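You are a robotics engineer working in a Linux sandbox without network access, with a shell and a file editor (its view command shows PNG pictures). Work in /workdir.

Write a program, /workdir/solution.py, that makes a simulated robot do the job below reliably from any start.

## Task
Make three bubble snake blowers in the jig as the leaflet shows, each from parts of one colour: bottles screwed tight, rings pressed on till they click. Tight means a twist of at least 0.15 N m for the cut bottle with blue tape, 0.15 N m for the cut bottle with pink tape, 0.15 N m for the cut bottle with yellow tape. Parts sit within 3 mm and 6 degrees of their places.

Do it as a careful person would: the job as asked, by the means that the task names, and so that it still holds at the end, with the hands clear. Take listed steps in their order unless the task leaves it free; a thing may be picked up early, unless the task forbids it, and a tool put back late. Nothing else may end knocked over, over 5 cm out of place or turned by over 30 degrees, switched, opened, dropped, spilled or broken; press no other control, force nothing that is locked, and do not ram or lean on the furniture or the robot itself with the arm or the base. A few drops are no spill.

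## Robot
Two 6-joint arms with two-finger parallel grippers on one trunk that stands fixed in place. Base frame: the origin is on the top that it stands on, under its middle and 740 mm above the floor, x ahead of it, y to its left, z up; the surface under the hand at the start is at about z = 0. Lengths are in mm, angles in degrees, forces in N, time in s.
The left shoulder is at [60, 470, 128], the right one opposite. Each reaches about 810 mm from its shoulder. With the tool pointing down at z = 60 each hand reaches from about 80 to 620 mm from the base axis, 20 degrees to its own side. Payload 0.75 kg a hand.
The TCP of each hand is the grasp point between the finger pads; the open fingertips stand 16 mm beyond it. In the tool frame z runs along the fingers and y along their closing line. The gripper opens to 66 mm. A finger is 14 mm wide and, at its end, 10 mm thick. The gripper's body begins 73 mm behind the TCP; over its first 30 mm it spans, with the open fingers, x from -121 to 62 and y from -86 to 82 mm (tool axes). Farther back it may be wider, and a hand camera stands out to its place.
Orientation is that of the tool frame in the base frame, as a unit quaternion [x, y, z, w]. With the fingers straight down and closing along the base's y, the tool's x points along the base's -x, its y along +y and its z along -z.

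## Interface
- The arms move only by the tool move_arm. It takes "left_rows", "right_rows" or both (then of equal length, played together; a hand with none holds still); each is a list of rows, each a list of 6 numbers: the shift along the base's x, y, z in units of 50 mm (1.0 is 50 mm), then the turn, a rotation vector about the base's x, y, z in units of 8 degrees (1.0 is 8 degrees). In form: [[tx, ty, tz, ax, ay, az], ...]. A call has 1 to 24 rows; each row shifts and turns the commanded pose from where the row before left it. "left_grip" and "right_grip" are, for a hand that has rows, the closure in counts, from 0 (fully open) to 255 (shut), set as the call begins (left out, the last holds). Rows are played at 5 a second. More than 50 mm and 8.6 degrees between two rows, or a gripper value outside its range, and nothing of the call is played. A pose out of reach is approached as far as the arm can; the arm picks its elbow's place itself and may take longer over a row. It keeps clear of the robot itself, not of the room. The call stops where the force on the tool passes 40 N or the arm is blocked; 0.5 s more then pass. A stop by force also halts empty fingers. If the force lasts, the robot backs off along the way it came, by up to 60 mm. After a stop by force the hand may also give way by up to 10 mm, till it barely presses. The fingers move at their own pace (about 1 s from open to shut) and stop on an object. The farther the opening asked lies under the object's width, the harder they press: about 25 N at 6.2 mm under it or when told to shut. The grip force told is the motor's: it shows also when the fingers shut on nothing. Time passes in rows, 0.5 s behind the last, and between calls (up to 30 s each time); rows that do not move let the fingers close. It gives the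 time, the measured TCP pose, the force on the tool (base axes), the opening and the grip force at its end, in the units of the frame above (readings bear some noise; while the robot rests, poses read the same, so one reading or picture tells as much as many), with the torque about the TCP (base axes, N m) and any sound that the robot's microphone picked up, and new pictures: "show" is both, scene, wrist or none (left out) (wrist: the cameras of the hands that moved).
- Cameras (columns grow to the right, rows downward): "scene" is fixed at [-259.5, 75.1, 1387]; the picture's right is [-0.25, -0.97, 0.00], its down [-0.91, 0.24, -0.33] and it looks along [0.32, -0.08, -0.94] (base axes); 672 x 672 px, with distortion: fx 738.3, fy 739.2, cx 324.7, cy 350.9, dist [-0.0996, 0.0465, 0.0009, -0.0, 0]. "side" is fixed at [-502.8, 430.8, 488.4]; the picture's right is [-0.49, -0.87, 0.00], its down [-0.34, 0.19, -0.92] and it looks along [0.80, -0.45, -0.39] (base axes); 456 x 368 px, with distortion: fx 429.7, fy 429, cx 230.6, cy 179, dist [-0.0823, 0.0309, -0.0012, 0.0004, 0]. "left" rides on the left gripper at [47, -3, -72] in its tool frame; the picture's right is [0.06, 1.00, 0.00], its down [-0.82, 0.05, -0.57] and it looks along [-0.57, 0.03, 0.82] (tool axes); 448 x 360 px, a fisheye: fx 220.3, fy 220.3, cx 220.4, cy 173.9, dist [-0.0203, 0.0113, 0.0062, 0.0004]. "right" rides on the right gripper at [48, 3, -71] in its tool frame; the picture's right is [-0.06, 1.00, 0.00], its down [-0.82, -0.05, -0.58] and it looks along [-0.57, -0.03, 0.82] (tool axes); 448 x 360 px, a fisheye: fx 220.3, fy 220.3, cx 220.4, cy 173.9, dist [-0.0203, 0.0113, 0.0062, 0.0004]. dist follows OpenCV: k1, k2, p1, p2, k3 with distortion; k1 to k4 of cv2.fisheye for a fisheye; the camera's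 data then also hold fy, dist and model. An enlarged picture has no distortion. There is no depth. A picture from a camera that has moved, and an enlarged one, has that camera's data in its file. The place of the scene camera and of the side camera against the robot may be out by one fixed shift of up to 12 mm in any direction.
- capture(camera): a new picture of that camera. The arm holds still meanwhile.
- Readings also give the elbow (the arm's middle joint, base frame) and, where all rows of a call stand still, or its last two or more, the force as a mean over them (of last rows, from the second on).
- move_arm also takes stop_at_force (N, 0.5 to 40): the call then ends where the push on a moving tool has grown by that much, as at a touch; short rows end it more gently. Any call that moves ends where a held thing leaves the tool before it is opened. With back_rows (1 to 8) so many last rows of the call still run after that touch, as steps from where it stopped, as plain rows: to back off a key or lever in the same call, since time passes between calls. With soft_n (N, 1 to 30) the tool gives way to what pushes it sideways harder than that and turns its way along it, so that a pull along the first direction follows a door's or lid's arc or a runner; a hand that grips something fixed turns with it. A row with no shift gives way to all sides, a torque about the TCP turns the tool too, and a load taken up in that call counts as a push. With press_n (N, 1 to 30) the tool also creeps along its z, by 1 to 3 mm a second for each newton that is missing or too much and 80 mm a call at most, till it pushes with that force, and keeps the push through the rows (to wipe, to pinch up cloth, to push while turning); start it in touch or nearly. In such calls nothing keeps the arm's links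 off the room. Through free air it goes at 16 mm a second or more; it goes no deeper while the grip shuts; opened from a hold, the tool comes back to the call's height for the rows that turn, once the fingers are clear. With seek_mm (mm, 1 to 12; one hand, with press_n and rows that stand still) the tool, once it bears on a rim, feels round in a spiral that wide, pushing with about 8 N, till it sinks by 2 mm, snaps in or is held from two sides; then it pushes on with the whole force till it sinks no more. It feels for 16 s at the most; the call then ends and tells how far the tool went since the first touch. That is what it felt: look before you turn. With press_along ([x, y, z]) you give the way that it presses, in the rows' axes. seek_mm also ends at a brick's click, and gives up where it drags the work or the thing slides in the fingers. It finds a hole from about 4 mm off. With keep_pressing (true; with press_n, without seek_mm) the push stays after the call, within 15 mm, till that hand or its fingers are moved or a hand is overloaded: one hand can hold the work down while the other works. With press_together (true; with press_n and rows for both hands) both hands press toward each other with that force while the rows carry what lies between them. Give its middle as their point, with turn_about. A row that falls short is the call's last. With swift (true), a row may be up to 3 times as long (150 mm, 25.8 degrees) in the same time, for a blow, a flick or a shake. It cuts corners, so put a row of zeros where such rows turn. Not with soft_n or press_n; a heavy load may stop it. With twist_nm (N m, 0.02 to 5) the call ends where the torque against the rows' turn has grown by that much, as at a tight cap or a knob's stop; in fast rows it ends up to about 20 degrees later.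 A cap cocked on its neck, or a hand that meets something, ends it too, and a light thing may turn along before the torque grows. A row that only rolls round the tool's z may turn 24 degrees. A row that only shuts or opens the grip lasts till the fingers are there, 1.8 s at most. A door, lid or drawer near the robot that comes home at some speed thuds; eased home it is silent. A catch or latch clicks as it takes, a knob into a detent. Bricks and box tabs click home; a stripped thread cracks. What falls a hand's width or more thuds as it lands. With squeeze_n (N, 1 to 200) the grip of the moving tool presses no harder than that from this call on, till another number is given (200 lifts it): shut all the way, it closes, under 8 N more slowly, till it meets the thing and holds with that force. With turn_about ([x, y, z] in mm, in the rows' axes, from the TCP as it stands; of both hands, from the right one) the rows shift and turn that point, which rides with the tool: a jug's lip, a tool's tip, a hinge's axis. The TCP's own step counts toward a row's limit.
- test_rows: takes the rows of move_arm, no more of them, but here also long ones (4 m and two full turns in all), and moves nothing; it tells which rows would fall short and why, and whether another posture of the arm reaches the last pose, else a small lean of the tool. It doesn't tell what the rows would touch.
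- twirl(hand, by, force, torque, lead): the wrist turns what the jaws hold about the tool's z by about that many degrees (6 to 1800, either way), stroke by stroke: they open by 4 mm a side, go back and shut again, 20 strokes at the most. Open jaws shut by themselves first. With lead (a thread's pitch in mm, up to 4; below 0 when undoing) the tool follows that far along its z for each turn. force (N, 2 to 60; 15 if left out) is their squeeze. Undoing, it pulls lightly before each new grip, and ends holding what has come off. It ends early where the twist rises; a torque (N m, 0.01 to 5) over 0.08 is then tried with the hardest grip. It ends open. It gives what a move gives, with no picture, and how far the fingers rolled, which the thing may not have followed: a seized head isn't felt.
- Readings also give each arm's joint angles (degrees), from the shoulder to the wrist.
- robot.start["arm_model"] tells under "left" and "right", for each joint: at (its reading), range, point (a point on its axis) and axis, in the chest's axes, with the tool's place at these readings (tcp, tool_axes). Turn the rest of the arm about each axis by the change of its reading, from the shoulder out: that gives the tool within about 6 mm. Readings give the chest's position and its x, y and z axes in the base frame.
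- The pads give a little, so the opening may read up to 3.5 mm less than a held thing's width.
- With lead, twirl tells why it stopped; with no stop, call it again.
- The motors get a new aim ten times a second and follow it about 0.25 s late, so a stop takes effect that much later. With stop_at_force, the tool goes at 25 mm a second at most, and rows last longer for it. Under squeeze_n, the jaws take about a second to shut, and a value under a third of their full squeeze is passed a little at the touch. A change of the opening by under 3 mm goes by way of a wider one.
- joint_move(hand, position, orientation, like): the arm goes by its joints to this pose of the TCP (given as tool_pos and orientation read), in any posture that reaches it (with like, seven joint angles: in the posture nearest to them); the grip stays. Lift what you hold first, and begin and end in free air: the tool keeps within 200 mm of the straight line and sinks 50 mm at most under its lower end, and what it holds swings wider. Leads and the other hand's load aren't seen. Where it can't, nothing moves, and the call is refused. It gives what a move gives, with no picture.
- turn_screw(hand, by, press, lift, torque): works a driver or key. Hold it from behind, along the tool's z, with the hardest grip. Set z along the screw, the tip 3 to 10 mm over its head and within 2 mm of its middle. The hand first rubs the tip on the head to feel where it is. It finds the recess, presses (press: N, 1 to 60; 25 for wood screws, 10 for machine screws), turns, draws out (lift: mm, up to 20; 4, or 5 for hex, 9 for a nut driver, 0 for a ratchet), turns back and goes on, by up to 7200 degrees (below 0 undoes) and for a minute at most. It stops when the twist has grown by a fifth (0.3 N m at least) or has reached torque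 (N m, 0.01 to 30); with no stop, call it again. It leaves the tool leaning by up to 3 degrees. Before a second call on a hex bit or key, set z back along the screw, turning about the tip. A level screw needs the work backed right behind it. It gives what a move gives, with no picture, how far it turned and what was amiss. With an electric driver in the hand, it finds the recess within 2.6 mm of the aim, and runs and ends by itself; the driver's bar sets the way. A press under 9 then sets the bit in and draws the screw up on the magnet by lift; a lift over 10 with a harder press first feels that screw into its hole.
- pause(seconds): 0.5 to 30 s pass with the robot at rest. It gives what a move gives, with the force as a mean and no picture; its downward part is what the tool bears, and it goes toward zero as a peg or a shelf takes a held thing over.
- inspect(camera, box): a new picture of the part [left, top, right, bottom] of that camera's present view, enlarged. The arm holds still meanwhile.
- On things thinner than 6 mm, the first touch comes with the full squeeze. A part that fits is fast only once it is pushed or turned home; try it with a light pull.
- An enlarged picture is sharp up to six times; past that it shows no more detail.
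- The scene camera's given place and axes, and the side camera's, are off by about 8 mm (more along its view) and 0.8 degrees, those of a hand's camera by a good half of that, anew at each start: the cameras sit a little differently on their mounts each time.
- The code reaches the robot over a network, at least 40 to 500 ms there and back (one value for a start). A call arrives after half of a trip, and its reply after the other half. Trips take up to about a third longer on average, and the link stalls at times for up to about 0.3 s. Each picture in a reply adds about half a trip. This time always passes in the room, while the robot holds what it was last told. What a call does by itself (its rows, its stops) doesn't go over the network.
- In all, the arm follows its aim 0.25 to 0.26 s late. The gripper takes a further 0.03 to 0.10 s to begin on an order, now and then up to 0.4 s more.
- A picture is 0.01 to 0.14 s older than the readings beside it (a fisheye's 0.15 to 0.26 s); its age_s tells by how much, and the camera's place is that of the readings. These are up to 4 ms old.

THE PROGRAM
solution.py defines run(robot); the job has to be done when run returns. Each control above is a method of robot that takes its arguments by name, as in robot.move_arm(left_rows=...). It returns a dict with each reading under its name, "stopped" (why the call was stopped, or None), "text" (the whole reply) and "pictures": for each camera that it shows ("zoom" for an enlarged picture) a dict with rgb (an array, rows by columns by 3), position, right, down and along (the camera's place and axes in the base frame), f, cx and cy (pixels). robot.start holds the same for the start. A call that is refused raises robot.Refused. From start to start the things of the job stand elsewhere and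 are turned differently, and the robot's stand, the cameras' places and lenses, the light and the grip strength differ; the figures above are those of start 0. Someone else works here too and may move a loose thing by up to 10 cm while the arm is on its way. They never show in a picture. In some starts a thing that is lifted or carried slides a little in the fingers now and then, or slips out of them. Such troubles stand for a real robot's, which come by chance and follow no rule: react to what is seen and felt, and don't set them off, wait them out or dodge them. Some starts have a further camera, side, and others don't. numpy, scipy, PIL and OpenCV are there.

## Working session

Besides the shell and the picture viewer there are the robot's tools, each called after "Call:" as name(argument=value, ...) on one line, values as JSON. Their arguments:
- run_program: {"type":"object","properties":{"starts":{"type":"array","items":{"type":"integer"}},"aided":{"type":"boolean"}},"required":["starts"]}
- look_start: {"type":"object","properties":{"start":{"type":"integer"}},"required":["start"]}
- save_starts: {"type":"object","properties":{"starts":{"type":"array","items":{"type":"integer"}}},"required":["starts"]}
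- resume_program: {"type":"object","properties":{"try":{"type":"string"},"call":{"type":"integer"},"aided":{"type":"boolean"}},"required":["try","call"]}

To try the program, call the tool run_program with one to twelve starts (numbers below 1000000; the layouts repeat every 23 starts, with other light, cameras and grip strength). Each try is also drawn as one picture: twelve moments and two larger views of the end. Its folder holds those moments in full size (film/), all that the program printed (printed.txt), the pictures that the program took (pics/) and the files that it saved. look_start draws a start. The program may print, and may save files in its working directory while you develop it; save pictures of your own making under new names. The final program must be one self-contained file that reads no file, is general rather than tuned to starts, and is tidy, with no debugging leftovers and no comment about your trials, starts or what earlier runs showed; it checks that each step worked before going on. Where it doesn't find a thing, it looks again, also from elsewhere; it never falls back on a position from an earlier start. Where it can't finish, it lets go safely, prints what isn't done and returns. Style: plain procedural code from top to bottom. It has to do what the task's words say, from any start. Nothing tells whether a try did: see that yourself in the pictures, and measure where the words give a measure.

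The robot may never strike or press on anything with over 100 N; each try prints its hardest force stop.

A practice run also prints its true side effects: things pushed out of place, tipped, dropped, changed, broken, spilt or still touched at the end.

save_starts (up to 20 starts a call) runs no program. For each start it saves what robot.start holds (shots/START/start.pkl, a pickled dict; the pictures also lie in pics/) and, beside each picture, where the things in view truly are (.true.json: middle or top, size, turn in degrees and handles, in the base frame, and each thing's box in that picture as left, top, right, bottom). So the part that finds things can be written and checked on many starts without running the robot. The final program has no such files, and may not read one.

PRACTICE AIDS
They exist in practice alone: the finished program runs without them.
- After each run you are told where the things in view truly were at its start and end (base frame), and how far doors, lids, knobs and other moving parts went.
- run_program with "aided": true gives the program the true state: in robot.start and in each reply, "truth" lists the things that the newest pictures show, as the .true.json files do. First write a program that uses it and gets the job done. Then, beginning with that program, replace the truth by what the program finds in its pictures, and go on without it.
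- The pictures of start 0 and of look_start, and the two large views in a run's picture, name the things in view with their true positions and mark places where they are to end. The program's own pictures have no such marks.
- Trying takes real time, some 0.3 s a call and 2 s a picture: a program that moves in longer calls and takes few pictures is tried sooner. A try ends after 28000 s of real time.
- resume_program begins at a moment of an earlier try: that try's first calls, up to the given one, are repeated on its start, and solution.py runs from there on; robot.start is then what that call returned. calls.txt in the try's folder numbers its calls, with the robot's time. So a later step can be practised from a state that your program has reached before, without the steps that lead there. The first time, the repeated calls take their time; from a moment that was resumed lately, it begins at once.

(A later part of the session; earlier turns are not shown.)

Call:
run_program(starts=[512,513,514,515,516,517,518,519,520,521,522,529])

```text
start 512: the program ran to its end; ended at 1748 s after 858 calls; force stops 0; side effects: sb ring blue is still touched; picture: runs/048_start512/film.png
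truly, at the start (base frame, mm): blue mouthpiece middle [185.0, 12.0, 22.0], turned -97.0 degrees; one-way valve middle [229.0, 370.0, 13.0], turned -30.0 degrees; blue terry hood middle [83.0, -334.0, 11.0], turned 70.0 degrees; pink mouthpiece middle [206.0, 204.0, 22.0], turned -166.0 degrees; one-way valve middle [177.0, 265.0, 13.0], turned 30.0 degrees; pink terry hood middle [152.0, -120.0, 11.0], turned 11.0 degrees; yellow mouthpiece middle [551.0, 238.0, 22.0], turned -97.0 degrees; one-way valve middle [81.0, 7.0, 13.0], turned 84.0 degrees; yellow terry hood middle [250.0, -536.0, 11.0], turned 150.0 degrees; cut bottle with blue tape middle [414.0, 50.0, 58.0], turned 134.0 degrees; blue clamp ring middle [464.0, -91.0, 7.0], turned -179.0 degrees; cut bottle with pink tape middle [329.0, -92.0, 70.0], turned 143.0 degrees; pink clamp ring middle [433.0, -386.0, 7.0], turned 127.0 degrees; cut bottle with yellow tape middle [132.0, 184.0, 58.0], turned 129.0 degrees; yellow clamp ring middle [392.0, -276.0, 7.0], turned -154.0 degrees; peg board middle [415.0, 240.0, 17.0], turned -90.0 degrees
truly, at the end (base frame, mm): blue mouthpiece middle [305.0, 55.0, 35.0], turned -93.0 degrees; one-way valve middle [304.0, 56.0, 56.0], turned -43.0 degrees; blue terry hood middle [304.0, 55.0, 152.0], turned -88.0 degrees; pink mouthpiece middle [305.0, -50.0, 35.0], turned -148.0 degrees; one-way valve middle [304.0, -50.0, 56.0], turned 46.0 degrees; pink terry hood middle [305.0, -50.0, 152.0], turned -1.0 degrees; yellow mouthpiece middle [305.0, -155.0, 35.0], turned -32.0 degrees; one-way valve middle [305.0, -155.0, 56.0], turned -14.0 degrees; yellow terry hood middle [305.0, -155.0, 152.0], turned -143.0 degrees; cut bottle with blue tape middle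 [305.0, 55.0, 103.0], turned 26.0 degrees; blue clamp ring middle [264.0, -480.0, 245.0], turned 113.0 degrees; cut bottle with pink tape middle [305.0, -50.0, 103.0], turned -154.0 degrees; pink clamp ring middle [305.0, -50.0, 158.0], turned -164.0 degrees; cut bottle with yellow tape middle [305.0, -155.0, 103.0], turned -130.0 degrees; yellow clamp ring middle [305.0, -155.0, 158.0], turned -139.0 degrees; peg board middle [416.0, 238.0, 17.0], turned -90.0 degrees
251s stopped in row 7 (left hand): the held thing left the tool; the commanded pose is now the measured one
384s the fingers did not close on the yellow mouthpiece
409s no way to fit a mouthpiece
525s the fingers did not close on the yellow mouthpiece
573s no way to fit a mouthpiece
1736s the blue ring has shifted in the fingers
1736s no place to put the blue ring down
1736s no place to put the blue ring down
1736s no place to put the blue ring down
1736s no place to put the blue ring down
1736s no place to put the blue ring down
1736s no place to put the blue ring down
1748s Not done: blue ring

start 513: the program ran to its end; ended at 1184 s after 677 calls; force stops 0; side effects: none; picture: runs/048_start513/film.png
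truly, at the start (base frame, mm): blue mouthpiece middle [266.0, 396.0, 22.0], turned 70.0 degrees; one-way valve middle [459.0, 100.0, 13.0], turned 37.0 degrees; blue terry hood middle [194.0, -229.0, 11.0], turned -145.0 degrees; pink mouthpiece middle [228.0, 110.0, 22.0], turned -131.0 degrees; one-way valve middle [596.0, 333.0, 13.0], turned -157.0 degrees; pink terry hood middle [191.0, -58.0, 11.0], turned 13.0 degrees; yellow mouthpiece middle [386.0, 25.0, 22.0], turned -156.0 degrees; one-way valve middle [110.0, 109.0, 13.0], turned 100.0 degrees; yellow terry hood middle [189.0, -365.0, 11.0], turned -3.0 degrees; cut bottle with blue tape middle [447.0, -139.0, 58.0], turned -2.0 degrees; blue clamp ring middle [339.0, -294.0, 7.0], turned -132.0 degrees; cut bottle with pink tape middle [194.0, 272.0, 58.0], turned 57.0 degrees; pink clamp ring middle [395.0, -423.0, 7.0], turned 75.0 degrees; cut bottle with yellow tape middle [265.0, 286.0, 24.0], turned -163.0 degrees; yellow clamp ring middle [451.0, -244.0, 7.0], turned 170.0 degrees; peg board middle [415.0, 290.0, 17.0], turned -90.0 degrees
truly, at the end (base frame, mm): blue mouthpiece middle [305.0, 105.0, 35.0], turned -32.0 degrees; one-way valve middle [304.0, 0.0, 56.0], turned 21.0 degrees; blue terry hood middle [305.0, 105.0, 152.0], turned 40.0 degrees; pink mouthpiece middle [305.0, 0.0, 35.0], turned -92.0 degrees; one-way valve middle [305.0, -106.0, 56.0], turned 147.0 degrees; pink terry hood middle [305.0, 0.0, 152.0], turned 31.0 degrees; yellow mouthpiece middle [305.0, -105.0, 35.0], turned 148.0 degrees; yellow terry hood middle [305.0, -105.0, 152.0], turned 59.0 degrees; cut bottle with blue tape middle [305.0, 105.0, 103.0], turned 173.0 degrees; blue clamp ring middle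 [305.0, 105.0, 158.0], turned 165.0 degrees; cut bottle with pink tape middle [305.0, 0.0, 103.0], turned 174.0 degrees; pink clamp ring middle [305.0, 0.0, 158.0], turned 127.0 degrees; cut bottle with yellow tape middle [305.0, -105.0, 103.0], turned 36.0 degrees; yellow clamp ring middle [305.0, -105.0, 158.0], turned -153.0 degrees; peg board middle [415.0, 290.0, 17.0], turned -90.0 degrees
1184s All three blowers are assembled.

start 514: the program ran to its end; ended at 1335 s after 738 calls; force stops 0; side effects: none; picture: runs/048_start514/film.png
truly, at the start (base frame, mm): blue mouthpiece middle [199.0, 318.0, 22.0], turned 74.0 degrees; one-way valve middle [528.0, 73.0, 13.0], turned -130.0 degrees; blue terry hood middle [95.0, -73.0, 11.0], turned 82.0 degrees; pink mouthpiece middle [332.0, 198.0, 22.0], turned 28.0 degrees; one-way valve middle [334.0, 318.0, 13.0], turned -3.0 degrees; pink terry hood middle [206.0, 34.0, 11.0], turned 161.0 degrees; yellow mouthpiece middle [343.0, 404.0, 22.0], turned -70.0 degrees; one-way valve middle [272.0, 117.0, 13.0], turned -138.0 degrees; yellow terry hood middle [188.0, -380.0, 11.0], turned 18.0 degrees; cut bottle with blue tape middle [134.0, 127.0, 58.0], turned -18.0 degrees; blue clamp ring middle [227.0, -199.0, 7.0], turned 69.0 degrees; cut bottle with pink tape middle [224.0, 233.0, 58.0], turned 34.0 degrees; pink clamp ring middle [360.0, -568.0, 7.0], turned -72.0 degrees; cut bottle with yellow tape middle [362.0, 103.0, 58.0], turned 30.0 degrees; yellow clamp ring middle [380.0, -154.0, 7.0], turned 3.0 degrees; peg board middle [414.0, 196.0, 17.0], turned -91.0 degrees
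truly, at the end (base frame, mm): blue mouthpiece middle [305.0, 5.0, 35.0], turned 88.0 degrees; one-way valve middle [304.0, -206.0, 56.0], turned -96.0 degrees; blue terry hood middle [305.0, 5.0, 152.0], turned 60.0 degrees; pink mouthpiece middle [305.0, -100.0, 35.0], turned 88.0 degrees; one-way valve middle [305.0, 6.0, 56.0], turned -40.0 degrees; pink terry hood middle [305.0, -101.0, 152.0], turned 100.0 degrees; yellow mouthpiece middle [305.0, -205.0, 35.0], turned 147.0 degrees; one-way valve middle [305.0, -101.0, 56.0], turned -152.0 degrees; yellow terry hood middle [305.0, -205.0, 152.0], turned 32.0 degrees; cut bottle with blue tape middle [305.0, 5.0, 103.0], turned 117.0 degrees; blue clamp ring middle [305.0, 5.0, 158.0], turned -168.0 degrees; cut bottle with pink tape middle [305.0, -100.0, 103.0], turned 109.0 degrees; pink clamp ring middle [305.0, -100.0, 158.0], turned 6.0 degrees; cut bottle with yellow tape middle [305.0, -205.0, 103.0], turned 31.0 degrees; yellow clamp ring middle [305.0, -205.0, 158.0], turned 49.0 degrees; peg board middle [414.0, 196.0, 17.0], turned -91.0 degrees
413s the orange valve is not where it was
1335s All three blowers are assembled.

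start 515: the program ran to its end; ended at 1439 s after 727 calls; force stops 0; side effects: none; picture: runs/048_start515/film.png
truly, at the start (base frame, mm): blue mouthpiece middle [176.0, -41.0, 22.0], turned 162.0 degrees; one-way valve middle [363.0, -167.0, 13.0], turned 175.0 degrees; blue terry hood middle [107.0, -292.0, 11.0], turned 130.0 degrees; pink mouthpiece middle [92.0, 16.0, 22.0], turned 19.0 degrees; one-way valve middle [583.0, 151.0, 13.0], turned 65.0 degrees; pink terry hood middle [221.0, -157.0, 11.0], turned 93.0 degrees; yellow mouthpiece middle [196.0, 293.0, 22.0], turned 179.0 degrees; one-way valve middle [249.0, 110.0, 13.0], turned 106.0 degrees; yellow terry hood middle [450.0, -251.0, 11.0], turned 81.0 degrees; cut bottle with blue tape middle [461.0, -6.0, 58.0], turned -7.0 degrees; blue clamp ring middle [191.0, -447.0, 7.0], turned -101.0 degrees; cut bottle with pink tape middle [366.0, -39.0, 58.0], turned 147.0 degrees; pink clamp ring middle [327.0, -370.0, 7.0], turned -112.0 degrees; cut bottle with yellow tape middle [518.0, 122.0, 24.0], turned -85.0 degrees; yellow clamp ring middle [127.0, -200.0, 7.0], turned 103.0 degrees; peg board middle [391.0, 184.0, 17.0], turned -82.0 degrees
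truly, at the end (base frame, mm): blue mouthpiece middle [305.0, 5.0, 35.0], turned 149.0 degrees; one-way valve middle [306.0, -204.0, 56.0], turned -136.0 degrees; blue terry hood middle [305.0, 5.0, 152.0], turned -30.0 degrees; pink mouthpiece middle [305.0, -100.0, 35.0], turned -92.0 degrees; one-way valve middle [305.0, -99.0, 56.0], turned 71.0 degrees; pink terry hood middle [304.0, -100.0, 152.0], turned -32.0 degrees; yellow mouthpiece middle [305.0, -205.0, 35.0], turned 148.0 degrees; one-way valve middle [304.0, 6.0, 56.0], turned 115.0 degrees; yellow terry hood middle [305.0, -205.0, 152.0], turned 89.0 degrees; cut bottle with blue tape middle [305.0, 5.0, 103.0], turned 137.0 degrees; blue clamp ring middle [305.0, 5.0, 158.0], turned 55.0 degrees; cut bottle with pink tape middle [305.0, -100.0, 103.0], turned -34.0 degrees; pink clamp ring middle [305.0, -100.0, 158.0], turned -78.0 degrees; cut bottle with yellow tape middle [305.0, -205.0, 103.0], turned 115.0 degrees; yellow clamp ring middle [305.0, -205.0, 158.0], turned 73.0 degrees; peg board middle [391.0, 184.0, 17.0], turned -82.0 degrees
1439s All three blowers are assembled.

start 516: the program ran to its end; ended at 1254 s after 660 calls; force stops 0; side effects: none; picture: runs/048_start516/film.png
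truly, at the start (base frame, mm): blue mouthpiece middle [-2.0, 131.0, 22.0], turned 40.0 degrees; one-way valve middle [485.0, 96.0, 13.0], turned 164.0 degrees; blue terry hood middle [136.0, -145.0, 11.0], turned 75.0 degrees; pink mouthpiece middle [154.0, 305.0, 22.0], turned 85.0 degrees; one-way valve middle [240.0, 36.0, 13.0], turned -130.0 degrees; pink terry hood middle [143.0, 101.0, 11.0], turned -54.0 degrees; yellow mouthpiece middle [218.0, 462.0, 22.0], turned -83.0 degrees; one-way valve middle [509.0, 285.0, 13.0], turned -28.0 degrees; yellow terry hood middle [89.0, -233.0, 11.0], turned 131.0 degrees; cut bottle with blue tape middle [395.0, 87.0, 58.0], turned -132.0 degrees; blue clamp ring middle [246.0, -450.0, 7.0], turned 143.0 degrees; cut bottle with pink tape middle [367.0, 465.0, 58.0], turned 56.0 degrees; pink clamp ring middle [373.0, -357.0, 7.0], turned -124.0 degrees; cut bottle with yellow tape middle [232.0, 288.0, 58.0], turned -11.0 degrees; yellow clamp ring middle [440.0, -198.0, 7.0], turned 107.0 degrees; peg board middle [415.0, 290.0, 17.0], turned -90.0 degrees
truly, at the end (base frame, mm): blue mouthpiece middle [305.0, 105.0, 35.0], turned 88.0 degrees; one-way valve middle [305.0, 1.0, 56.0], turned -105.0 degrees; blue terry hood middle [305.0, 105.0, 152.0], turned 99.0 degrees; pink mouthpiece middle [305.0, 0.0, 35.0], turned -32.0 degrees; one-way valve middle [305.0, -106.0, 56.0], turned -80.0 degrees; pink terry hood middle [305.0, 0.0, 152.0], turned -77.0 degrees; yellow mouthpiece middle [305.0, -105.0, 35.0], turned -32.0 degrees; one-way valve middle [305.0, 105.0, 56.0], turned -66.0 degrees; yellow terry hood middle [305.0, -105.0, 152.0], turned 101.0 degrees; cut bottle with blue tape middle [305.0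, 105.0, 103.0], turned -10.0 degrees; blue clamp ring middle [305.0, 105.0, 158.0], turned 51.0 degrees; cut bottle with pink tape middle [305.0, 0.0, 103.0], turned 118.0 degrees; pink clamp ring middle [305.0, 0.0, 158.0], turned -70.0 degrees; cut bottle with yellow tape middle [305.0, -105.0, 103.0], turned -1.0 degrees; yellow clamp ring middle [305.0, -105.0, 158.0], turned 134.0 degrees; peg board middle [415.0, 290.0, 17.0], turned -90.0 degrees
1254s All three blowers are assembled.

start 517: the program ran to its end; ended at 1320 s after 696 calls; force stops 0; side effects: none; picture: runs/048_start517/film.png
truly, at the start (base frame, mm): blue mouthpiece middle [299.0, 318.0, 22.0], turned -163.0 degrees; one-way valve middle [374.0, 23.0, 13.0], turned 13.0 degrees; blue terry hood middle [185.0, -189.0, 11.0], turned -139.0 degrees; pink mouthpiece middle [225.0, 496.0, 22.0], turned 76.0 degrees; one-way valve middle [443.0, 16.0, 13.0], turned -27.0 degrees; pink terry hood middle [145.0, -2.0, 11.0], turned -8.0 degrees; yellow mouthpiece middle [245.0, 407.0, 22.0], turned -137.0 degrees; one-way valve middle [245.0, 103.0, 13.0], turned 103.0 degrees; yellow terry hood middle [234.0, -418.0, 11.0], turned -129.0 degrees; cut bottle with blue tape middle [269.0, -41.0, 70.0], turned -77.0 degrees; blue clamp ring middle [46.0, -281.0, 7.0], turned -169.0 degrees; cut bottle with pink tape middle [438.0, -58.0, 58.0], turned 16.0 degrees; pink clamp ring middle [407.0, -257.0, 7.0], turned 36.0 degrees; cut bottle with yellow tape middle [469.0, 346.0, 72.0], turned -55.0 degrees; yellow clamp ring middle [325.0, -426.0, 7.0], turned -90.0 degrees; peg board middle [440.0, 319.0, 17.0], turned -112.0 degrees
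truly, at the end (base frame, mm): blue mouthpiece middle [305.0, 105.0, 35.0], turned 148.0 degrees; one-way valve middle [306.0, -105.0, 56.0], turned 100.0 degrees; blue terry hood middle [304.0, 104.0, 152.0], turned -114.0 degrees; pink mouthpiece middle [305.0, 0.0, 35.0], turned 88.0 degrees; one-way valve middle [305.0, 1.0, 56.0], turned -101.0 degrees; pink terry hood middle [305.0, 0.0, 152.0], turned -31.0 degrees; yellow mouthpiece middle [305.0, -105.0, 35.0], turned 148.0 degrees; one-way valve middle [306.0, 104.0, 56.0], turned 50.0 degrees; yellow terry hood middle [305.0, -105.0, 152.0], turned -49.0 degrees; cut bottle with blue tape middle [305.0, 105.0, 103.0], turned 160.0 degrees; blue clamp ring middle [305.0, 105.0, 158.0], turned 0.0 degrees; cut bottle with pink tape middle [305.0, 0.0, 103.0], turned -164.0 degrees; pink clamp ring middle [305.0, 0.0, 158.0], turned 49.0 degrees; cut bottle with yellow tape middle [305.0, -105.0, 103.0], turned -8.0 degrees; yellow clamp ring middle [305.0, -105.0, 158.0], turned -40.0 degrees; peg board middle [440.0, 319.0, 17.0], turned -112.0 degrees
1320s All three blowers are assembled.

start 518: the program ran to its end; ended at 1136 s after 649 calls; force stops 0; side effects: none; picture: runs/048_start518/film.png
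truly, at the start (base frame, mm): blue mouthpiece middle [237.0, 436.0, 22.0], turned -7.0 degrees; one-way valve middle [13.0, 299.0, 13.0], turned -39.0 degrees; blue terry hood middle [17.0, -188.0, 11.0], turned -172.0 degrees; pink mouthpiece middle [287.0, 194.0, 22.0], turned 175.0 degrees; one-way valve middle [385.0, 109.0, 13.0], turned -67.0 degrees; pink terry hood middle [162.0, -160.0, 11.0], turned -174.0 degrees; yellow mouthpiece middle [91.0, 36.0, 22.0], turned -91.0 degrees; one-way valve middle [89.0, 213.0, 13.0], turned -60.0 degrees; yellow terry hood middle [296.0, -399.0, 11.0], turned 50.0 degrees; cut bottle with blue tape middle [458.0, 452.0, 58.0], turned 153.0 degrees; blue clamp ring middle [274.0, -240.0, 7.0], turned -55.0 degrees; cut bottle with pink tape middle [438.0, 33.0, 58.0], turned 146.0 degrees; pink clamp ring middle [299.0, -525.0, 7.0], turned -156.0 degrees; cut bottle with yellow tape middle [488.0, 270.0, 58.0], turned 32.0 degrees; yellow clamp ring middle [414.0, -163.0, 7.0], turned -150.0 degrees; peg board middle [415.0, 290.0, 17.0], turned -90.0 degrees
truly, at the end (base frame, mm): blue mouthpiece middle [305.0, 105.0, 35.0], turned 29.0 degrees; one-way valve middle [305.0, -105.0, 56.0], turned -130.0 degrees; blue terry hood middle [305.0, 105.0, 152.0], turned -108.0 degrees; pink mouthpiece middle [305.0, 0.0, 35.0], turned 148.0 degrees; one-way valve middle [304.0, 105.0, 56.0], turned -77.0 degrees; pink terry hood middle [305.0, 0.0, 152.0], turned 161.0 degrees; yellow mouthpiece middle [305.0, -105.0, 35.0], turned -32.0 degrees; one-way valve middle [305.0, -1.0, 56.0], turned -56.0 degrees; yellow terry hood middle [305.0, -105.0, 152.0], turned 88.0 degrees; cut bottle with blue tape middle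 [305.0, 105.0, 103.0], turned -131.0 degrees; blue clamp ring middle [305.0, 105.0, 158.0], turned -133.0 degrees; cut bottle with pink tape middle [305.0, 0.0, 103.0], turned -115.0 degrees; pink clamp ring middle [305.0, 0.0, 158.0], turned -122.0 degrees; cut bottle with yellow tape middle [305.0, -105.0, 103.0], turned 27.0 degrees; yellow clamp ring middle [305.0, -105.0, 158.0], turned -134.0 degrees; peg board middle [415.0, 290.0, 17.0], turned -90.0 degrees
1136s All three blowers are assembled.

start 519: the program ran to its end; ended at 1321 s after 731 calls; force stops 0; side effects: none; picture: runs/048_start519/film.png
truly, at the start (base frame, mm): blue mouthpiece middle [517.0, 365.0, 22.0], turned 102.0 degrees; one-way valve middle [240.0, 90.0, 13.0], turned -169.0 degrees; blue terry hood middle [388.0, -321.0, 11.0], turned -57.0 degrees; pink mouthpiece middle [137.0, 312.0, 22.0], turned -30.0 degrees; one-way valve middle [98.0, -91.0, 13.0], turned 96.0 degrees; pink terry hood middle [211.0, -113.0, 11.0], turned 50.0 degrees; yellow mouthpiece middle [536.0, 207.0, 22.0], turned 161.0 degrees; one-way valve middle [395.0, 368.0, 13.0], turned 11.0 degrees; yellow terry hood middle [248.0, -590.0, 11.0], turned 39.0 degrees; cut bottle with blue tape middle [340.0, -153.0, 70.0], turned -90.0 degrees; blue clamp ring middle [367.0, -547.0, 7.0], turned 93.0 degrees; cut bottle with pink tape middle [446.0, 31.0, 24.0], turned -90.0 degrees; pink clamp ring middle [149.0, -261.0, 7.0], turned -53.0 degrees; cut bottle with yellow tape middle [147.0, 209.0, 58.0], turned -140.0 degrees; yellow clamp ring middle [258.0, -356.0, 7.0], turned -174.0 degrees; peg board middle [415.0, 190.0, 17.0], turned -90.0 degrees
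truly, at the end (base frame, mm): blue mouthpiece middle [305.0, 5.0, 35.0], turned 89.0 degrees; one-way valve middle [304.0, 5.0, 56.0], turned -177.0 degrees; blue terry hood middle [305.0, 5.0, 152.0], turned -9.0 degrees; pink mouthpiece middle [305.0, -100.0, 35.0], turned 88.0 degrees; one-way valve middle [305.0, -101.0, 56.0], turned 145.0 degrees; pink terry hood middle [305.0, -100.0, 152.0], turned -42.0 degrees; yellow mouthpiece middle [305.0, -205.0, 35.0], turned -32.0 degrees; one-way valve middle [305.0, -205.0, 56.0], turned -87.0 degrees; yellow terry hood middle [305.0, -205.0, 152.0], turned 125.0 degrees; cut bottle with blue tape middle [305.0, 5.0, 103.0], turned 65.0 degrees; blue clamp ring middle [305.0, 5.0, 158.0], turned 173.0 degrees; cut bottle with pink tape middle [305.0, -100.0, 103.0], turned -77.0 degrees; pink clamp ring middle [305.0, -100.0, 158.0], turned -71.0 degrees; cut bottle with yellow tape middle [305.0, -205.0, 103.0], turned -96.0 degrees; yellow clamp ring middle [305.0, -205.0, 158.0], turned -150.0 degrees; peg board middle [415.0, 190.0, 17.0], turned -90.0 degrees
73s the blue mouthpiece is not where it was
1321s All three blowers are assembled.

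start 520: the program ran to its end; ended at 1162 s after 654 calls; force stops 0; side effects: none; picture: runs/048_start520/film.png
truly, at the start (base frame, mm): blue mouthpiece middle [406.0, 489.0, 22.0], turned -75.0 degrees; one-way valve middle [249.0, 236.0, 13.0], turned -89.0 degrees; blue terry hood middle [121.0, -175.0, 11.0], turned -108.0 degrees; pink mouthpiece middle [451.0, 100.0, 22.0], turned -68.0 degrees; one-way valve middle [288.0, 293.0, 13.0], turned -134.0 degrees; pink terry hood middle [505.0, -233.0, 11.0], turned -103.0 degrees; yellow mouthpiece middle [157.0, 310.0, 22.0], turned 163.0 degrees; one-way valve middle [236.0, 496.0, 13.0], turned 119.0 degrees; yellow terry hood middle [207.0, -294.0, 11.0], turned 25.0 degrees; cut bottle with blue tape middle [210.0, -20.0, 58.0], turned -101.0 degrees; blue clamp ring middle [431.0, -8.0, 7.0], turned 157.0 degrees; cut bottle with pink tape middle [201.0, 128.0, 58.0], turned 175.0 degrees; pink clamp ring middle [334.0, -459.0, 7.0], turned -19.0 degrees; cut bottle with yellow tape middle [410.0, 263.0, 72.0], turned 27.0 degrees; yellow clamp ring middle [221.0, -145.0, 7.0], turned 134.0 degrees; peg board middle [415.0, 290.0, 17.0], turned -90.0 degrees
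truly, at the end (base frame, mm): blue mouthpiece middle [305.0, 105.0, 35.0], turned -152.0 degrees; one-way valve middle [305.0, 105.0, 56.0], turned -83.0 degrees; blue terry hood middle [305.0, 105.0, 152.0], turned -69.0 degrees; pink mouthpiece middle [305.0, 0.0, 35.0], turned -93.0 degrees; one-way valve middle [306.0, 1.0, 56.0], turned -163.0 degrees; pink terry hood middle [305.0, 0.0, 152.0], turned -85.0 degrees; yellow mouthpiece middle [305.0, -105.0, 35.0], turned -92.0 degrees; one-way valve middle [305.0, -105.0, 56.0], turned 163.0 degrees; yellow terry hood middle [305.0, -105.0, 152.0], turned 22.0 degrees; cut bottle with blue tape middle [305.0, 105.0, 103.0], turned 44.0 degrees; blue clamp ring middle [305.0, 105.0, 158.0], turned 140.0 degrees; cut bottle with pink tape middle [305.0, 0.0, 103.0], turned -79.0 degrees; pink clamp ring middle [305.0, 0.0, 158.0], turned 35.0 degrees; cut bottle with yellow tape middle [305.0, -105.0, 103.0], turned 76.0 degrees; yellow clamp ring middle [305.0, -105.0, 158.0], turned -150.0 degrees; peg board middle [415.0, 290.0, 17.0], turned -90.0 degrees
289s the orange valve is not where it was
1162s All three blowers are assembled.

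start 521: the program ran to its end; ended at 1329 s after 688 calls; force stops 0; side effects: none; picture: runs/048_start521/film.png
truly, at the start (base frame, mm): blue mouthpiece middle [445.0, 68.0, 22.0], turned 33.0 degrees; one-way valve middle [461.0, 472.0, 13.0], turned 155.0 degrees; blue terry hood middle [254.0, -346.0, 11.0], turned 161.0 degrees; pink mouthpiece middle [236.0, 364.0, 22.0], turned -146.0 degrees; one-way valve middle [292.0, 490.0, 13.0], turned 32.0 degrees; pink terry hood middle [216.0, -125.0, 11.0], turned -14.0 degrees; yellow mouthpiece middle [44.0, 309.0, 22.0], turned -91.0 degrees; one-way valve middle [534.0, 368.0, 13.0], turned -42.0 degrees; yellow terry hood middle [173.0, -247.0, 11.0], turned 103.0 degrees; cut bottle with blue tape middle [325.0, 43.0, 70.0], turned 69.0 degrees; blue clamp ring middle [330.0, -543.0, 7.0], turned -155.0 degrees; cut bottle with pink tape middle [334.0, 391.0, 58.0], turned -93.0 degrees; pink clamp ring middle [539.0, -419.0, 7.0], turned 169.0 degrees; cut bottle with yellow tape middle [260.0, 294.0, 24.0], turned 93.0 degrees; yellow clamp ring middle [318.0, -239.0, 7.0], turned -14.0 degrees; peg board middle [415.0, 290.0, 17.0], turned -90.0 degrees
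truly, at the end (base frame, mm): blue mouthpiece middle [305.0, 105.0, 35.0], turned 28.0 degrees; one-way valve middle [304.0, 106.0, 56.0], turned 103.0 degrees; blue terry hood middle [305.0, 105.0, 152.0], turned 26.0 degrees; pink mouthpiece middle [305.0, 0.0, 35.0], turned 89.0 degrees; one-way valve middle [305.0, 0.0, 56.0], turned -17.0 degrees; pink terry hood middle [305.0, 0.0, 152.0], turned 80.0 degrees; yellow mouthpiece middle [305.0, -105.0, 35.0], turned 87.0 degrees; one-way valve middle [305.0, -104.0, 56.0], turned -85.0 degrees; yellow terry hood middle [305.0, -105.0, 152.0], turned 99.0 degrees; cut bottle with blue tape middle [305.0, 105.0, 103.0], turned -163.0 degrees; blue clamp ring middle [305.0, 105.0, 158.0], turned -169.0 degrees; cut bottle with pink tape middle [305.0, 0.0, 103.0], turned -28.0 degrees; pink clamp ring middle [305.0, 0.0, 158.0], turned -132.0 degrees; cut bottle with yellow tape middle [305.0, -105.0, 103.0], turned -81.0 degrees; yellow clamp ring middle [305.0, -105.0, 158.0], turned 3.0 degrees; peg board middle [415.0, 290.0, 17.0], turned -90.0 degrees
154s the fingers did not close on the blue mouthpiece
1276s the fingers did not get down round the blue ring
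1329s All three blowers are assembled.

start 522: the program ran to its end; ended at 1108 s after 631 calls; force stops 0; side effects: none; picture: runs/048_start522/film.png
truly, at the start (base frame, mm): blue mouthpiece middle [202.0, 269.0, 22.0], turned -14.0 degrees; one-way valve middle [180.0, 106.0, 13.0], turned 136.0 degrees; blue terry hood middle [147.0, -149.0, 11.0], turned 34.0 degrees; pink mouthpiece middle [163.0, -4.0, 22.0], turned -125.0 degrees; one-way valve middle [125.0, 262.0, 13.0], turned -82.0 degrees; pink terry hood middle [14.0, -115.0, 11.0], turned -163.0 degrees; yellow mouthpiece middle [376.0, -111.0, 22.0], turned -63.0 degrees; one-way valve middle [454.0, 239.0, 13.0], turned 63.0 degrees; yellow terry hood middle [449.0, -400.0, 11.0], turned -57.0 degrees; cut bottle with blue tape middle [290.0, 348.0, 58.0], turned 170.0 degrees; blue clamp ring middle [334.0, -371.0, 7.0], turned 120.0 degrees; cut bottle with pink tape middle [342.0, 86.0, 58.0], turned 1.0 degrees; pink clamp ring middle [228.0, -496.0, 7.0], turned 169.0 degrees; cut bottle with yellow tape middle [219.0, 181.0, 58.0], turned 71.0 degrees; yellow clamp ring middle [229.0, -291.0, 7.0], turned 167.0 degrees; peg board middle [365.0, 240.0, 17.0], turned -90.0 degrees
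truly, at the end (base frame, mm): blue mouthpiece middle [255.0, 55.0, 35.0], turned -92.0 degrees; one-way valve middle [255.0, -154.0, 56.0], turned 123.0 degrees; blue terry hood middle [255.0, 55.0, 152.0], turned 49.0 degrees; pink mouthpiece middle [255.0, -50.0, 35.0], turned -152.0 degrees; one-way valve middle [254.0, 55.0, 56.0], turned -87.0 degrees; pink terry hood middle [255.0, -50.0, 152.0], turned -154.0 degrees; yellow mouthpiece middle [255.0, -155.0, 35.0], turned -32.0 degrees; one-way valve middle [254.0, -50.0, 56.0], turned 7.0 degrees; yellow terry hood middle [255.0, -155.0, 152.0], turned -3.0 degrees; cut bottle with blue tape middle [255.0, 55.0, 103.0], turned -110.0 degrees; blue clamp ring middle [255.0, 55.0, 158.0], turned -174.0 degrees; cut bottle with pink tape middle [255.0, -50.0, 103.0], turned 51.0 degrees; pink clamp ring middle [255.0, -50.0, 158.0], turned -26.0 degrees; cut bottle with yellow tape middle [255.0, -155.0, 103.0], turned 166.0 degrees; yellow clamp ring middle [255.0, -155.0, 158.0], turned -99.0 degrees; peg board middle [365.0, 240.0, 17.0], turned -90.0 degrees
945s the yellow ring is not where it was
1108s All three blowers are assembled.

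start 529: the program ran to its end; ended at 1276 s after 629 calls; force stops 0; side effects: none; picture: runs/048_start529/film.png
truly, at the start (base frame, mm): blue mouthpiece middle [224.0, 190.0, 22.0], turned -105.0 degrees; one-way valve middle [369.0, -151.0, 13.0], turned 167.0 degrees; blue terry hood middle [492.0, -384.0, 11.0], turned -91.0 degrees; pink mouthpiece middle [267.0, 257.0, 22.0], turned -156.0 degrees; one-way valve middle [148.0, -60.0, 13.0], turned 31.0 degrees; pink terry hood middle [233.0, -104.0, 11.0], turned -154.0 degrees; yellow mouthpiece middle [92.0, 251.0, 22.0], turned -29.0 degrees; one-way valve middle [264.0, 114.0, 13.0], turned -115.0 degrees; yellow terry hood middle [269.0, -562.0, 11.0], turned 32.0 degrees; cut bottle with blue tape middle [488.0, 256.0, 58.0], turned 62.0 degrees; blue clamp ring middle [217.0, -196.0, 7.0], turned -90.0 degrees; cut bottle with pink tape middle [397.0, 62.0, 58.0], turned 50.0 degrees; pink clamp ring middle [184.0, -377.0, 7.0], turned 130.0 degrees; cut bottle with yellow tape middle [398.0, 143.0, 72.0], turned -126.0 degrees; yellow clamp ring middle [420.0, -247.0, 7.0], turned 65.0 degrees; peg board middle [384.0, 220.0, 17.0], turned -98.0 degrees
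truly, at the end (base frame, mm): blue mouthpiece middle [305.0, 5.0, 35.0], turned -152.0 degrees; one-way valve middle [306.0, -101.0, 56.0], turned -145.0 degrees; blue terry hood middle [305.0, 5.0, 152.0], turned -51.0 degrees; pink mouthpiece middle [305.0, -100.0, 35.0], turned -152.0 degrees; one-way valve middle [306.0, -205.0, 56.0], turned 9.0 degrees; pink terry hood middle [305.0, -101.0, 152.0], turned 102.0 degrees; yellow mouthpiece middle [305.0, -205.0, 35.0], turned -31.0 degrees; one-way valve middle [304.0, 6.0, 56.0], turned -130.0 degrees; yellow terry hood middle [305.0, -205.0, 152.0], turned 100.0 degrees; cut bottle with blue tape middle [305.0, 5.0, 103.0], turned 116.0 degrees; blue clamp ring middle [305.0, 5.0, 158.0], turned -74.0 degrees; cut bottle with pink tape middle [305.0, -100.0, 103.0], turned 130.0 degrees; pink clamp ring middle [305.0, -100.0, 158.0], turned 4.0 degrees; cut bottle with yellow tape middle [305.0, -205.0, 103.0], turned -123.0 degrees; yellow clamp ring middle [305.0, -205.0, 158.0], turned 72.0 degrees; peg board middle [384.0, 220.0, 17.0], turned -98.0 degrees
1050s the pink hood is not where it was
1276s All three blowers are assembled.
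```

```bash
cd /workdir; n=$(grep -n "PLAN" runs/048_start512/log.txt | tail -1 | cut -d: -f1); sed -n "$n,\$p" runs/048_start512/log.txt | grep -v "zoom<" | cut -c1-230 | head -90; echo; grep -n "PLAN ('valve\|STAYS.*valve\|LEANS" runs/048_start513/log.txt | cut -c1-200
```

```text
    PLAN ('ring', 'blue') at [463.4 -91.3   0.4] lean [0. 0.] yaw -71.7 cost 5.0 right tilt 30 socket blue -> [304.6  54.2 151.2] lean [ 0.  -0.1] yaw -59.7 cpu 895
#799 1670s set_fingers<pick  right_rows=1 squeeze_n=200 right_grip=0  | [305.5 -41.5 203.2] F[-5 -9 -4] Tq[0.18, -0.04, -0.02] w66.0 g0  
#800 1674s travel<pick  right_rows=13  | [460.5 -89.7  73.1] F[1 1 3] Tq[-0.09, 0.07, 0.01] w66.0 g0  
#801 1675s travel<pick  right_rows=3  | [458.7 -89.2  53.7] F[-7 -6  0] Tq[0.05, -0.13, 0.02] w66.0 g0  
    travel miss [-2.9 -1.3 -1.5]
    fit0803 pick ring-blue ok n10 sup 0.39 match 0.86 moved [-0.2 -0.1  0.1] [-0.3  0.1 -1.4] -> [463.3 -91.4   0.5] lean [0.1 0.3] yaw -73.1 
#804 1679s settle<pick  right_rows=2  | [460.9 -88.3  45.5] F[-4 -6  2] Tq[-0.1, 0.14, 0.0] w66.0 g0  
    settle miss [-0.1 -0.4  2.4] [-0.3  0.3  0.2]
#805 1680s settle<pick  right_rows=3  | [460.7 -86.7  25.6] F[0 1 2] Tq[-0.17, 0.14, 0.02] w66.0 g0  
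#806 1681s settle<pick  right_rows=1  | [459.  -87.5  20.6] F[1 0 3] Tq[-0.15, 0.1, 0.01] w66.0 g0  
#807 1682s settle<pick  right_rows=1  | [458.9 -87.2  18. ] F[-8 -7  4] Tq[-0.1, -0.15, -0.08] w65.9 g0  
#808 1683s settle<pick  right_rows=1  | [459.9 -86.8  18.2] F[-8 -6  4] Tq[-0.03, -0.17, -0.09] w65.9 g0  
    settle miss [-0.8  0.9 -0.9] [0.2 0.1 0.1]
#809 1684s set_fingers<take_hold  right_rows=1 squeeze_n=20 right_grip=255  | [462.6 -88.3  18.5] F[-6 -7  2] Tq[0.17, -0.05, -0.01] w58.9 g20  
#810 1686s lift<pick  right_rows=5  | [464.1 -88.   53.3] F[ 1  1 -5] Tq[0.14, -0.11, 0.0] w58.9 g19  
#811 1689s travel<sight_seat  right_rows=13  | [337.   48.6 260.4] F[ -6 -10  -5] Tq[0.16, 0.0, 0.02] w58.9 g19  
#812 1690s travel<sight_seat  right_rows=2  | [337.9  48.9 234.9] F[1 1 3] Tq[-0.12, 0.06, -0.04] w58.9 g18  
    travel miss [ 2.4  0.3 -5.1]
    fit0814 sight_seat hood-blue ok n2 sup 0.39 match 0.94 moved [-1.2  1.2 -0.6] [ 0.4 -0.1  0.6] -> [303.4  55.5 139.6] lean [-0.1 -0.5] yaw -159.1 
#815 1693s travel<bring_over  right_rows=3  | [300.7  61.8 195.4] F[ 6 13  2] Tq[-0.11, 0.12, -0.02] w58.9 g19  
    travel miss [ 0.4  2.2 -7. ]
#816 1694s measure_in_hand<bring_over  right_rows=1  | [300.8  61.4 195.5] F[ 7 13  3] Tq[-0.15, 0.09, -0.02] w58.9 g18  
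    fit0818 measure_in_hand ring-blue ok n22 sup 0.45 match 0.83 moved [-1.2  0.1  0.1] [ 0.2 -0.2 -0.4] -> [302.8  57.8 177.8] lean [0.4 0.2] yaw -60.0 
#819 1700s settle<hold_over  right_rows=2  | [301.5  59.  187.4] F[ 5 12  2] Tq[-0.13, 0.12, -0.01] w58.9 g19  
#820 1700s settle<hold_over  right_rows=1  | [300.6  59.4 185.7] F[-1 -1  1] Tq[-0.04, -0.04, 0.0] w58.9 g18  
#821 1701s settle<hold_over  right_rows=1  | [302.   59.4 186. ] F[-4 -8 -3] Tq[0.08, 0.02, -0.01] w58.9 g19  
#822 1702s settle<hold_over  right_rows=1  | [301.9  59.4 185.7] F[ -4 -10  -3] Tq[0.18, -0.04, 0.03] w58.9 g19  
#823 1703s settle<hold_over  right_rows=1  | [301.3  58.6 182.8] F[-2 -6  0] Tq[0.16, 0.02, 0.01] w58.9 g18  
#824 1704s settle<hold_over  right_rows=1  | [301.3  59.3 182.8] F[0 1 2] Tq[-0.11, 0.13, -0.01] w58.9 g19  
    settle miss [ 0.  -0.3 -1.6] [-0.3 -0.2 -0.1]
#825 1705s lower<push_home  right_rows=3  | [301.7  61.2 176.2] F[3 4 8] Tq[-0.26, 0.09, 0.02] w58.8 g19  
    lower to 6.0 got 7.8 off [0.5 1.8]
#826 1706s lower<push_home  right_rows=3  | [302.   61.7 174.2] F[ 2  7 12] Tq[-0.13, 0.12, 0.02] w58.8 g18  
    lower to 0.0 got 5.7 off [1.1 2.5]
#827 1708s lift<install  right_rows=4  | [303.3  63.4 201.8] F[ 1  2 -4] Tq[0.17, -0.09, -0.04] w58.8 g19  
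#828 1710s travel<sight_seat  right_rows=5  | [263.3  90.  262.6] F[ -4 -13  -6] Tq[0.18, 0.0, 0.03] w58.8 g19  
#829 1710s travel<sight_seat  right_rows=2  | [266.8  92.9 244. ] F[ -3 -13  -6] Tq[0.15, 0.0, 0.05] w58.8 g19  
    travel miss [-0.2 -0.2  3.9]
    fit0831 sight_seat hood-blue ok n2 sup 0.41 match 0.94 moved [-1.5  1.1 -0.4] [-0.6  1.   0.8] -> [303.1  55.3 139.8] lean [1.1 0.4] yaw -158.8 
#832 1714s travel<bring_over  right_rows=5  | [301.6  59.3 222.6] F[ 6 13  3] Tq[-0.16, 0.04, -0.04] w58.8 g19  
#833 1715s travel<bring_over  right_rows=2  | [301.4  57.1 209.4] F[0 0 2] Tq[-0.19, -0.01, 0.01] w58.8 g18  
    travel miss [-0.8 -3.4  6.7]
#834 1715s measure_in_hand<bring_over  right_rows=1  | [301.3  57.1 209. ] F[-1  1  4] Tq[-0.2, 0.04, -0.03] w58.8 g19  
    fit0836 measure_in_hand ring-blue ok n2 sup 0.63 match 0.89 moved [-1.3 -2.6  0.4] [-14.1   8.   -0.1] -> [301.9  51.2 191.5] lean [ 7.8 13.3] yaw -58.6 
#837 1718s settle<hold_over  right_rows=5  | [298.4  57.4 182.8] F[ 5 11  0] Tq[-0.12, 0.11, -0.02] w58.8 g19  
#838 1719s settle<hold_over  right_rows=1  | [297.8  57.4 179.4] F[0 1 3] Tq[0.02, 0.03, -0.01] w58.8 g18  
#839 1720s settle<hold_over  right_rows=3  | [297.1  58.1 187.9] F[ 1  2 -5] Tq[0.12, -0.07, 0.03] w58.8 g18  
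#840 1721s settle<hold_over  right_rows=1  | [297.6  57.4 183.7] F[0 3 3] Tq[-0.03, 0.0, 0.01] w58.8 g19  
#841 1722s settle<hold_over  right_rows=1  | [299.9  57.1 183.1] F[-3 -9 -2] Tq[0.19, -0.03, 0.03] w58.8 g19  
#842 1723s settle<hold_over  right_rows=1  | [299.8  57.7 183.2] F[-2 -7  0] Tq[-0.2, 0.02, 0.01] w58.8 g18  
#843 1724s settle<hold_over  right_rows=1  | [298.5  60.1 182.2] F[-4 -7 -1] Tq[-0.2, 0.07, -0.02] w58.8 g19  
#844 1725s settle<hold_over  right_rows=1  | [298.3  61.  181.5] F[-3 -8 -2] Tq[0.13, -0.09, 0.04] w58.8 g19  
#845 1725s settle<hold_over  right_rows=1  | [299.1  60.2 180.9] F[4 9 1] Tq[-0.11, 0.12, -0.01] w58.8 g19  
    settle miss [ 0.1  1.  -3.6] [0.1 0.  0. ]
#846 1727s lower<push_home  right_rows=3  | [299.   60.1 180.3] F[3 9 3] Tq[-0.23, 0.08, -0.05] w58.8 g20  
    lower to 6.0 got 11.9 off [0.2 0.9]
#847 1728s lower<push_home  right_rows=4  | [300.6  60.5 176.2] F[ 0 -3  7] Tq[-0.14, -0.07, 0.0] w58.8 g19  
    lower to 0.0 got 7.8 off [2.1 1.4]
#848 1729s lower<push_home  right_rows=4  | [299.9  61.  174. ] F[0 0 9] Tq[0.11, -0.12, 0.04] w58.8 g18  
    lower to -4.0 got 5.6 off [1.5 2. ]
#849 1731s lift<install  right_rows=4  | [301.1  63.  203.3] F[ 0  2 -4] Tq[0.1, -0.07, 0.04] w58.8 g18  
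#850 1732s travel<sight_seat  right_rows=2  | [337.   49.3 226.1] F[ 0  0 -5] Tq[0.16, -0.14, 0.02] w58.8 g19  
    travel miss [ 2.7  2.2 11.4]
    fit0852 sight_seat hood-blue ok n2 sup 0.40 match 0.97 moved [-1.1  0.8 -0.1] [ 0.4 -0.  -0.6] -> [303.5  55.  140. ] lean [ 0.  -0.6] yaw -160.3 
#853 1735s travel<bring_over  right_rows=2  | [296.7  59.6 212.1] F[ 4 10  1] Tq[-0.16, 0.09, -0.05] w58.8 g19  
    travel miss [-1.9  3.2  9.2]
#854 1735s measure_in_hand<bring_over  right_rows=1  | [296.9  59.5 212.3] F[5 9 0] Tq[-0.17, 0.1, -0.02] w58.8 g18  
    fit0856 measure_in_hand ring-blue ok n16 sup 0.78 match 0.95 moved [-1.6 -4.3  0.7] [-17.8   8.9   0.4] -> [300.2  53.5 195.2] lean [ 8.  16.9] yaw -57.2 
PRINT the blue ring has shifted in the fingers
PRINT no place to put the blue ring down
PRINT no place to put the blue ring down
PRINT no place to put the blue ring down
PRINT no place to put the blue ring down
PRINT no place to put the blue ring down
PRINT no place to put the blue ring down
#857 1747s travel<send_home  right_rows=24  | [ 271.3 -482.8  269.5] F[6 1 3] Tq[-0.07, -0.14, -0.02] w58.8 g20  
#858 1748s travel<send_home  right_rows=2  | [ 269.6 -481.5  252.3] F[ 0 -1  2] Tq[0.07, 0.16, 0.04] w58.8 g19  
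    travel miss [-4.3  0.9  2.8]
PRINT Not done: blue ring

161:    PLAN ('valve', 'orange') at [105.7 109.1   0.9] lean [0. 0.] yaw -0.4 cost 2.0 left tilt 0 socket blue -> [300.9 107.   42.1] lean [ 0. -0.] yaw 30.4 cpu 89
222:    STAYS True orange valve
225:    LEANS False 
227:    PLAN ('valve', 'orange') at [454.2 101.9  -1.5] lean [0. 0.] yaw 0.6 cost 2.3 left tilt 0 socket pink -> [301.7   2.   42. ] lean [ 0. -0.] yaw -9.6 cpu 111
282:    STAYS True orange valve
285:    LEANS False 
287:    PLAN ('valve', 'orange') at [589.8 336.   -2. ] lean [0. 0.] yaw -0.1 cost 4.0 left tilt 30 socket yellow -> [ 302.5 -103.    42. ] lean [ 0. -0.] yaw -49.6 cpu 123
328:    STAYS True orange valve
331:    LEANS False 
```

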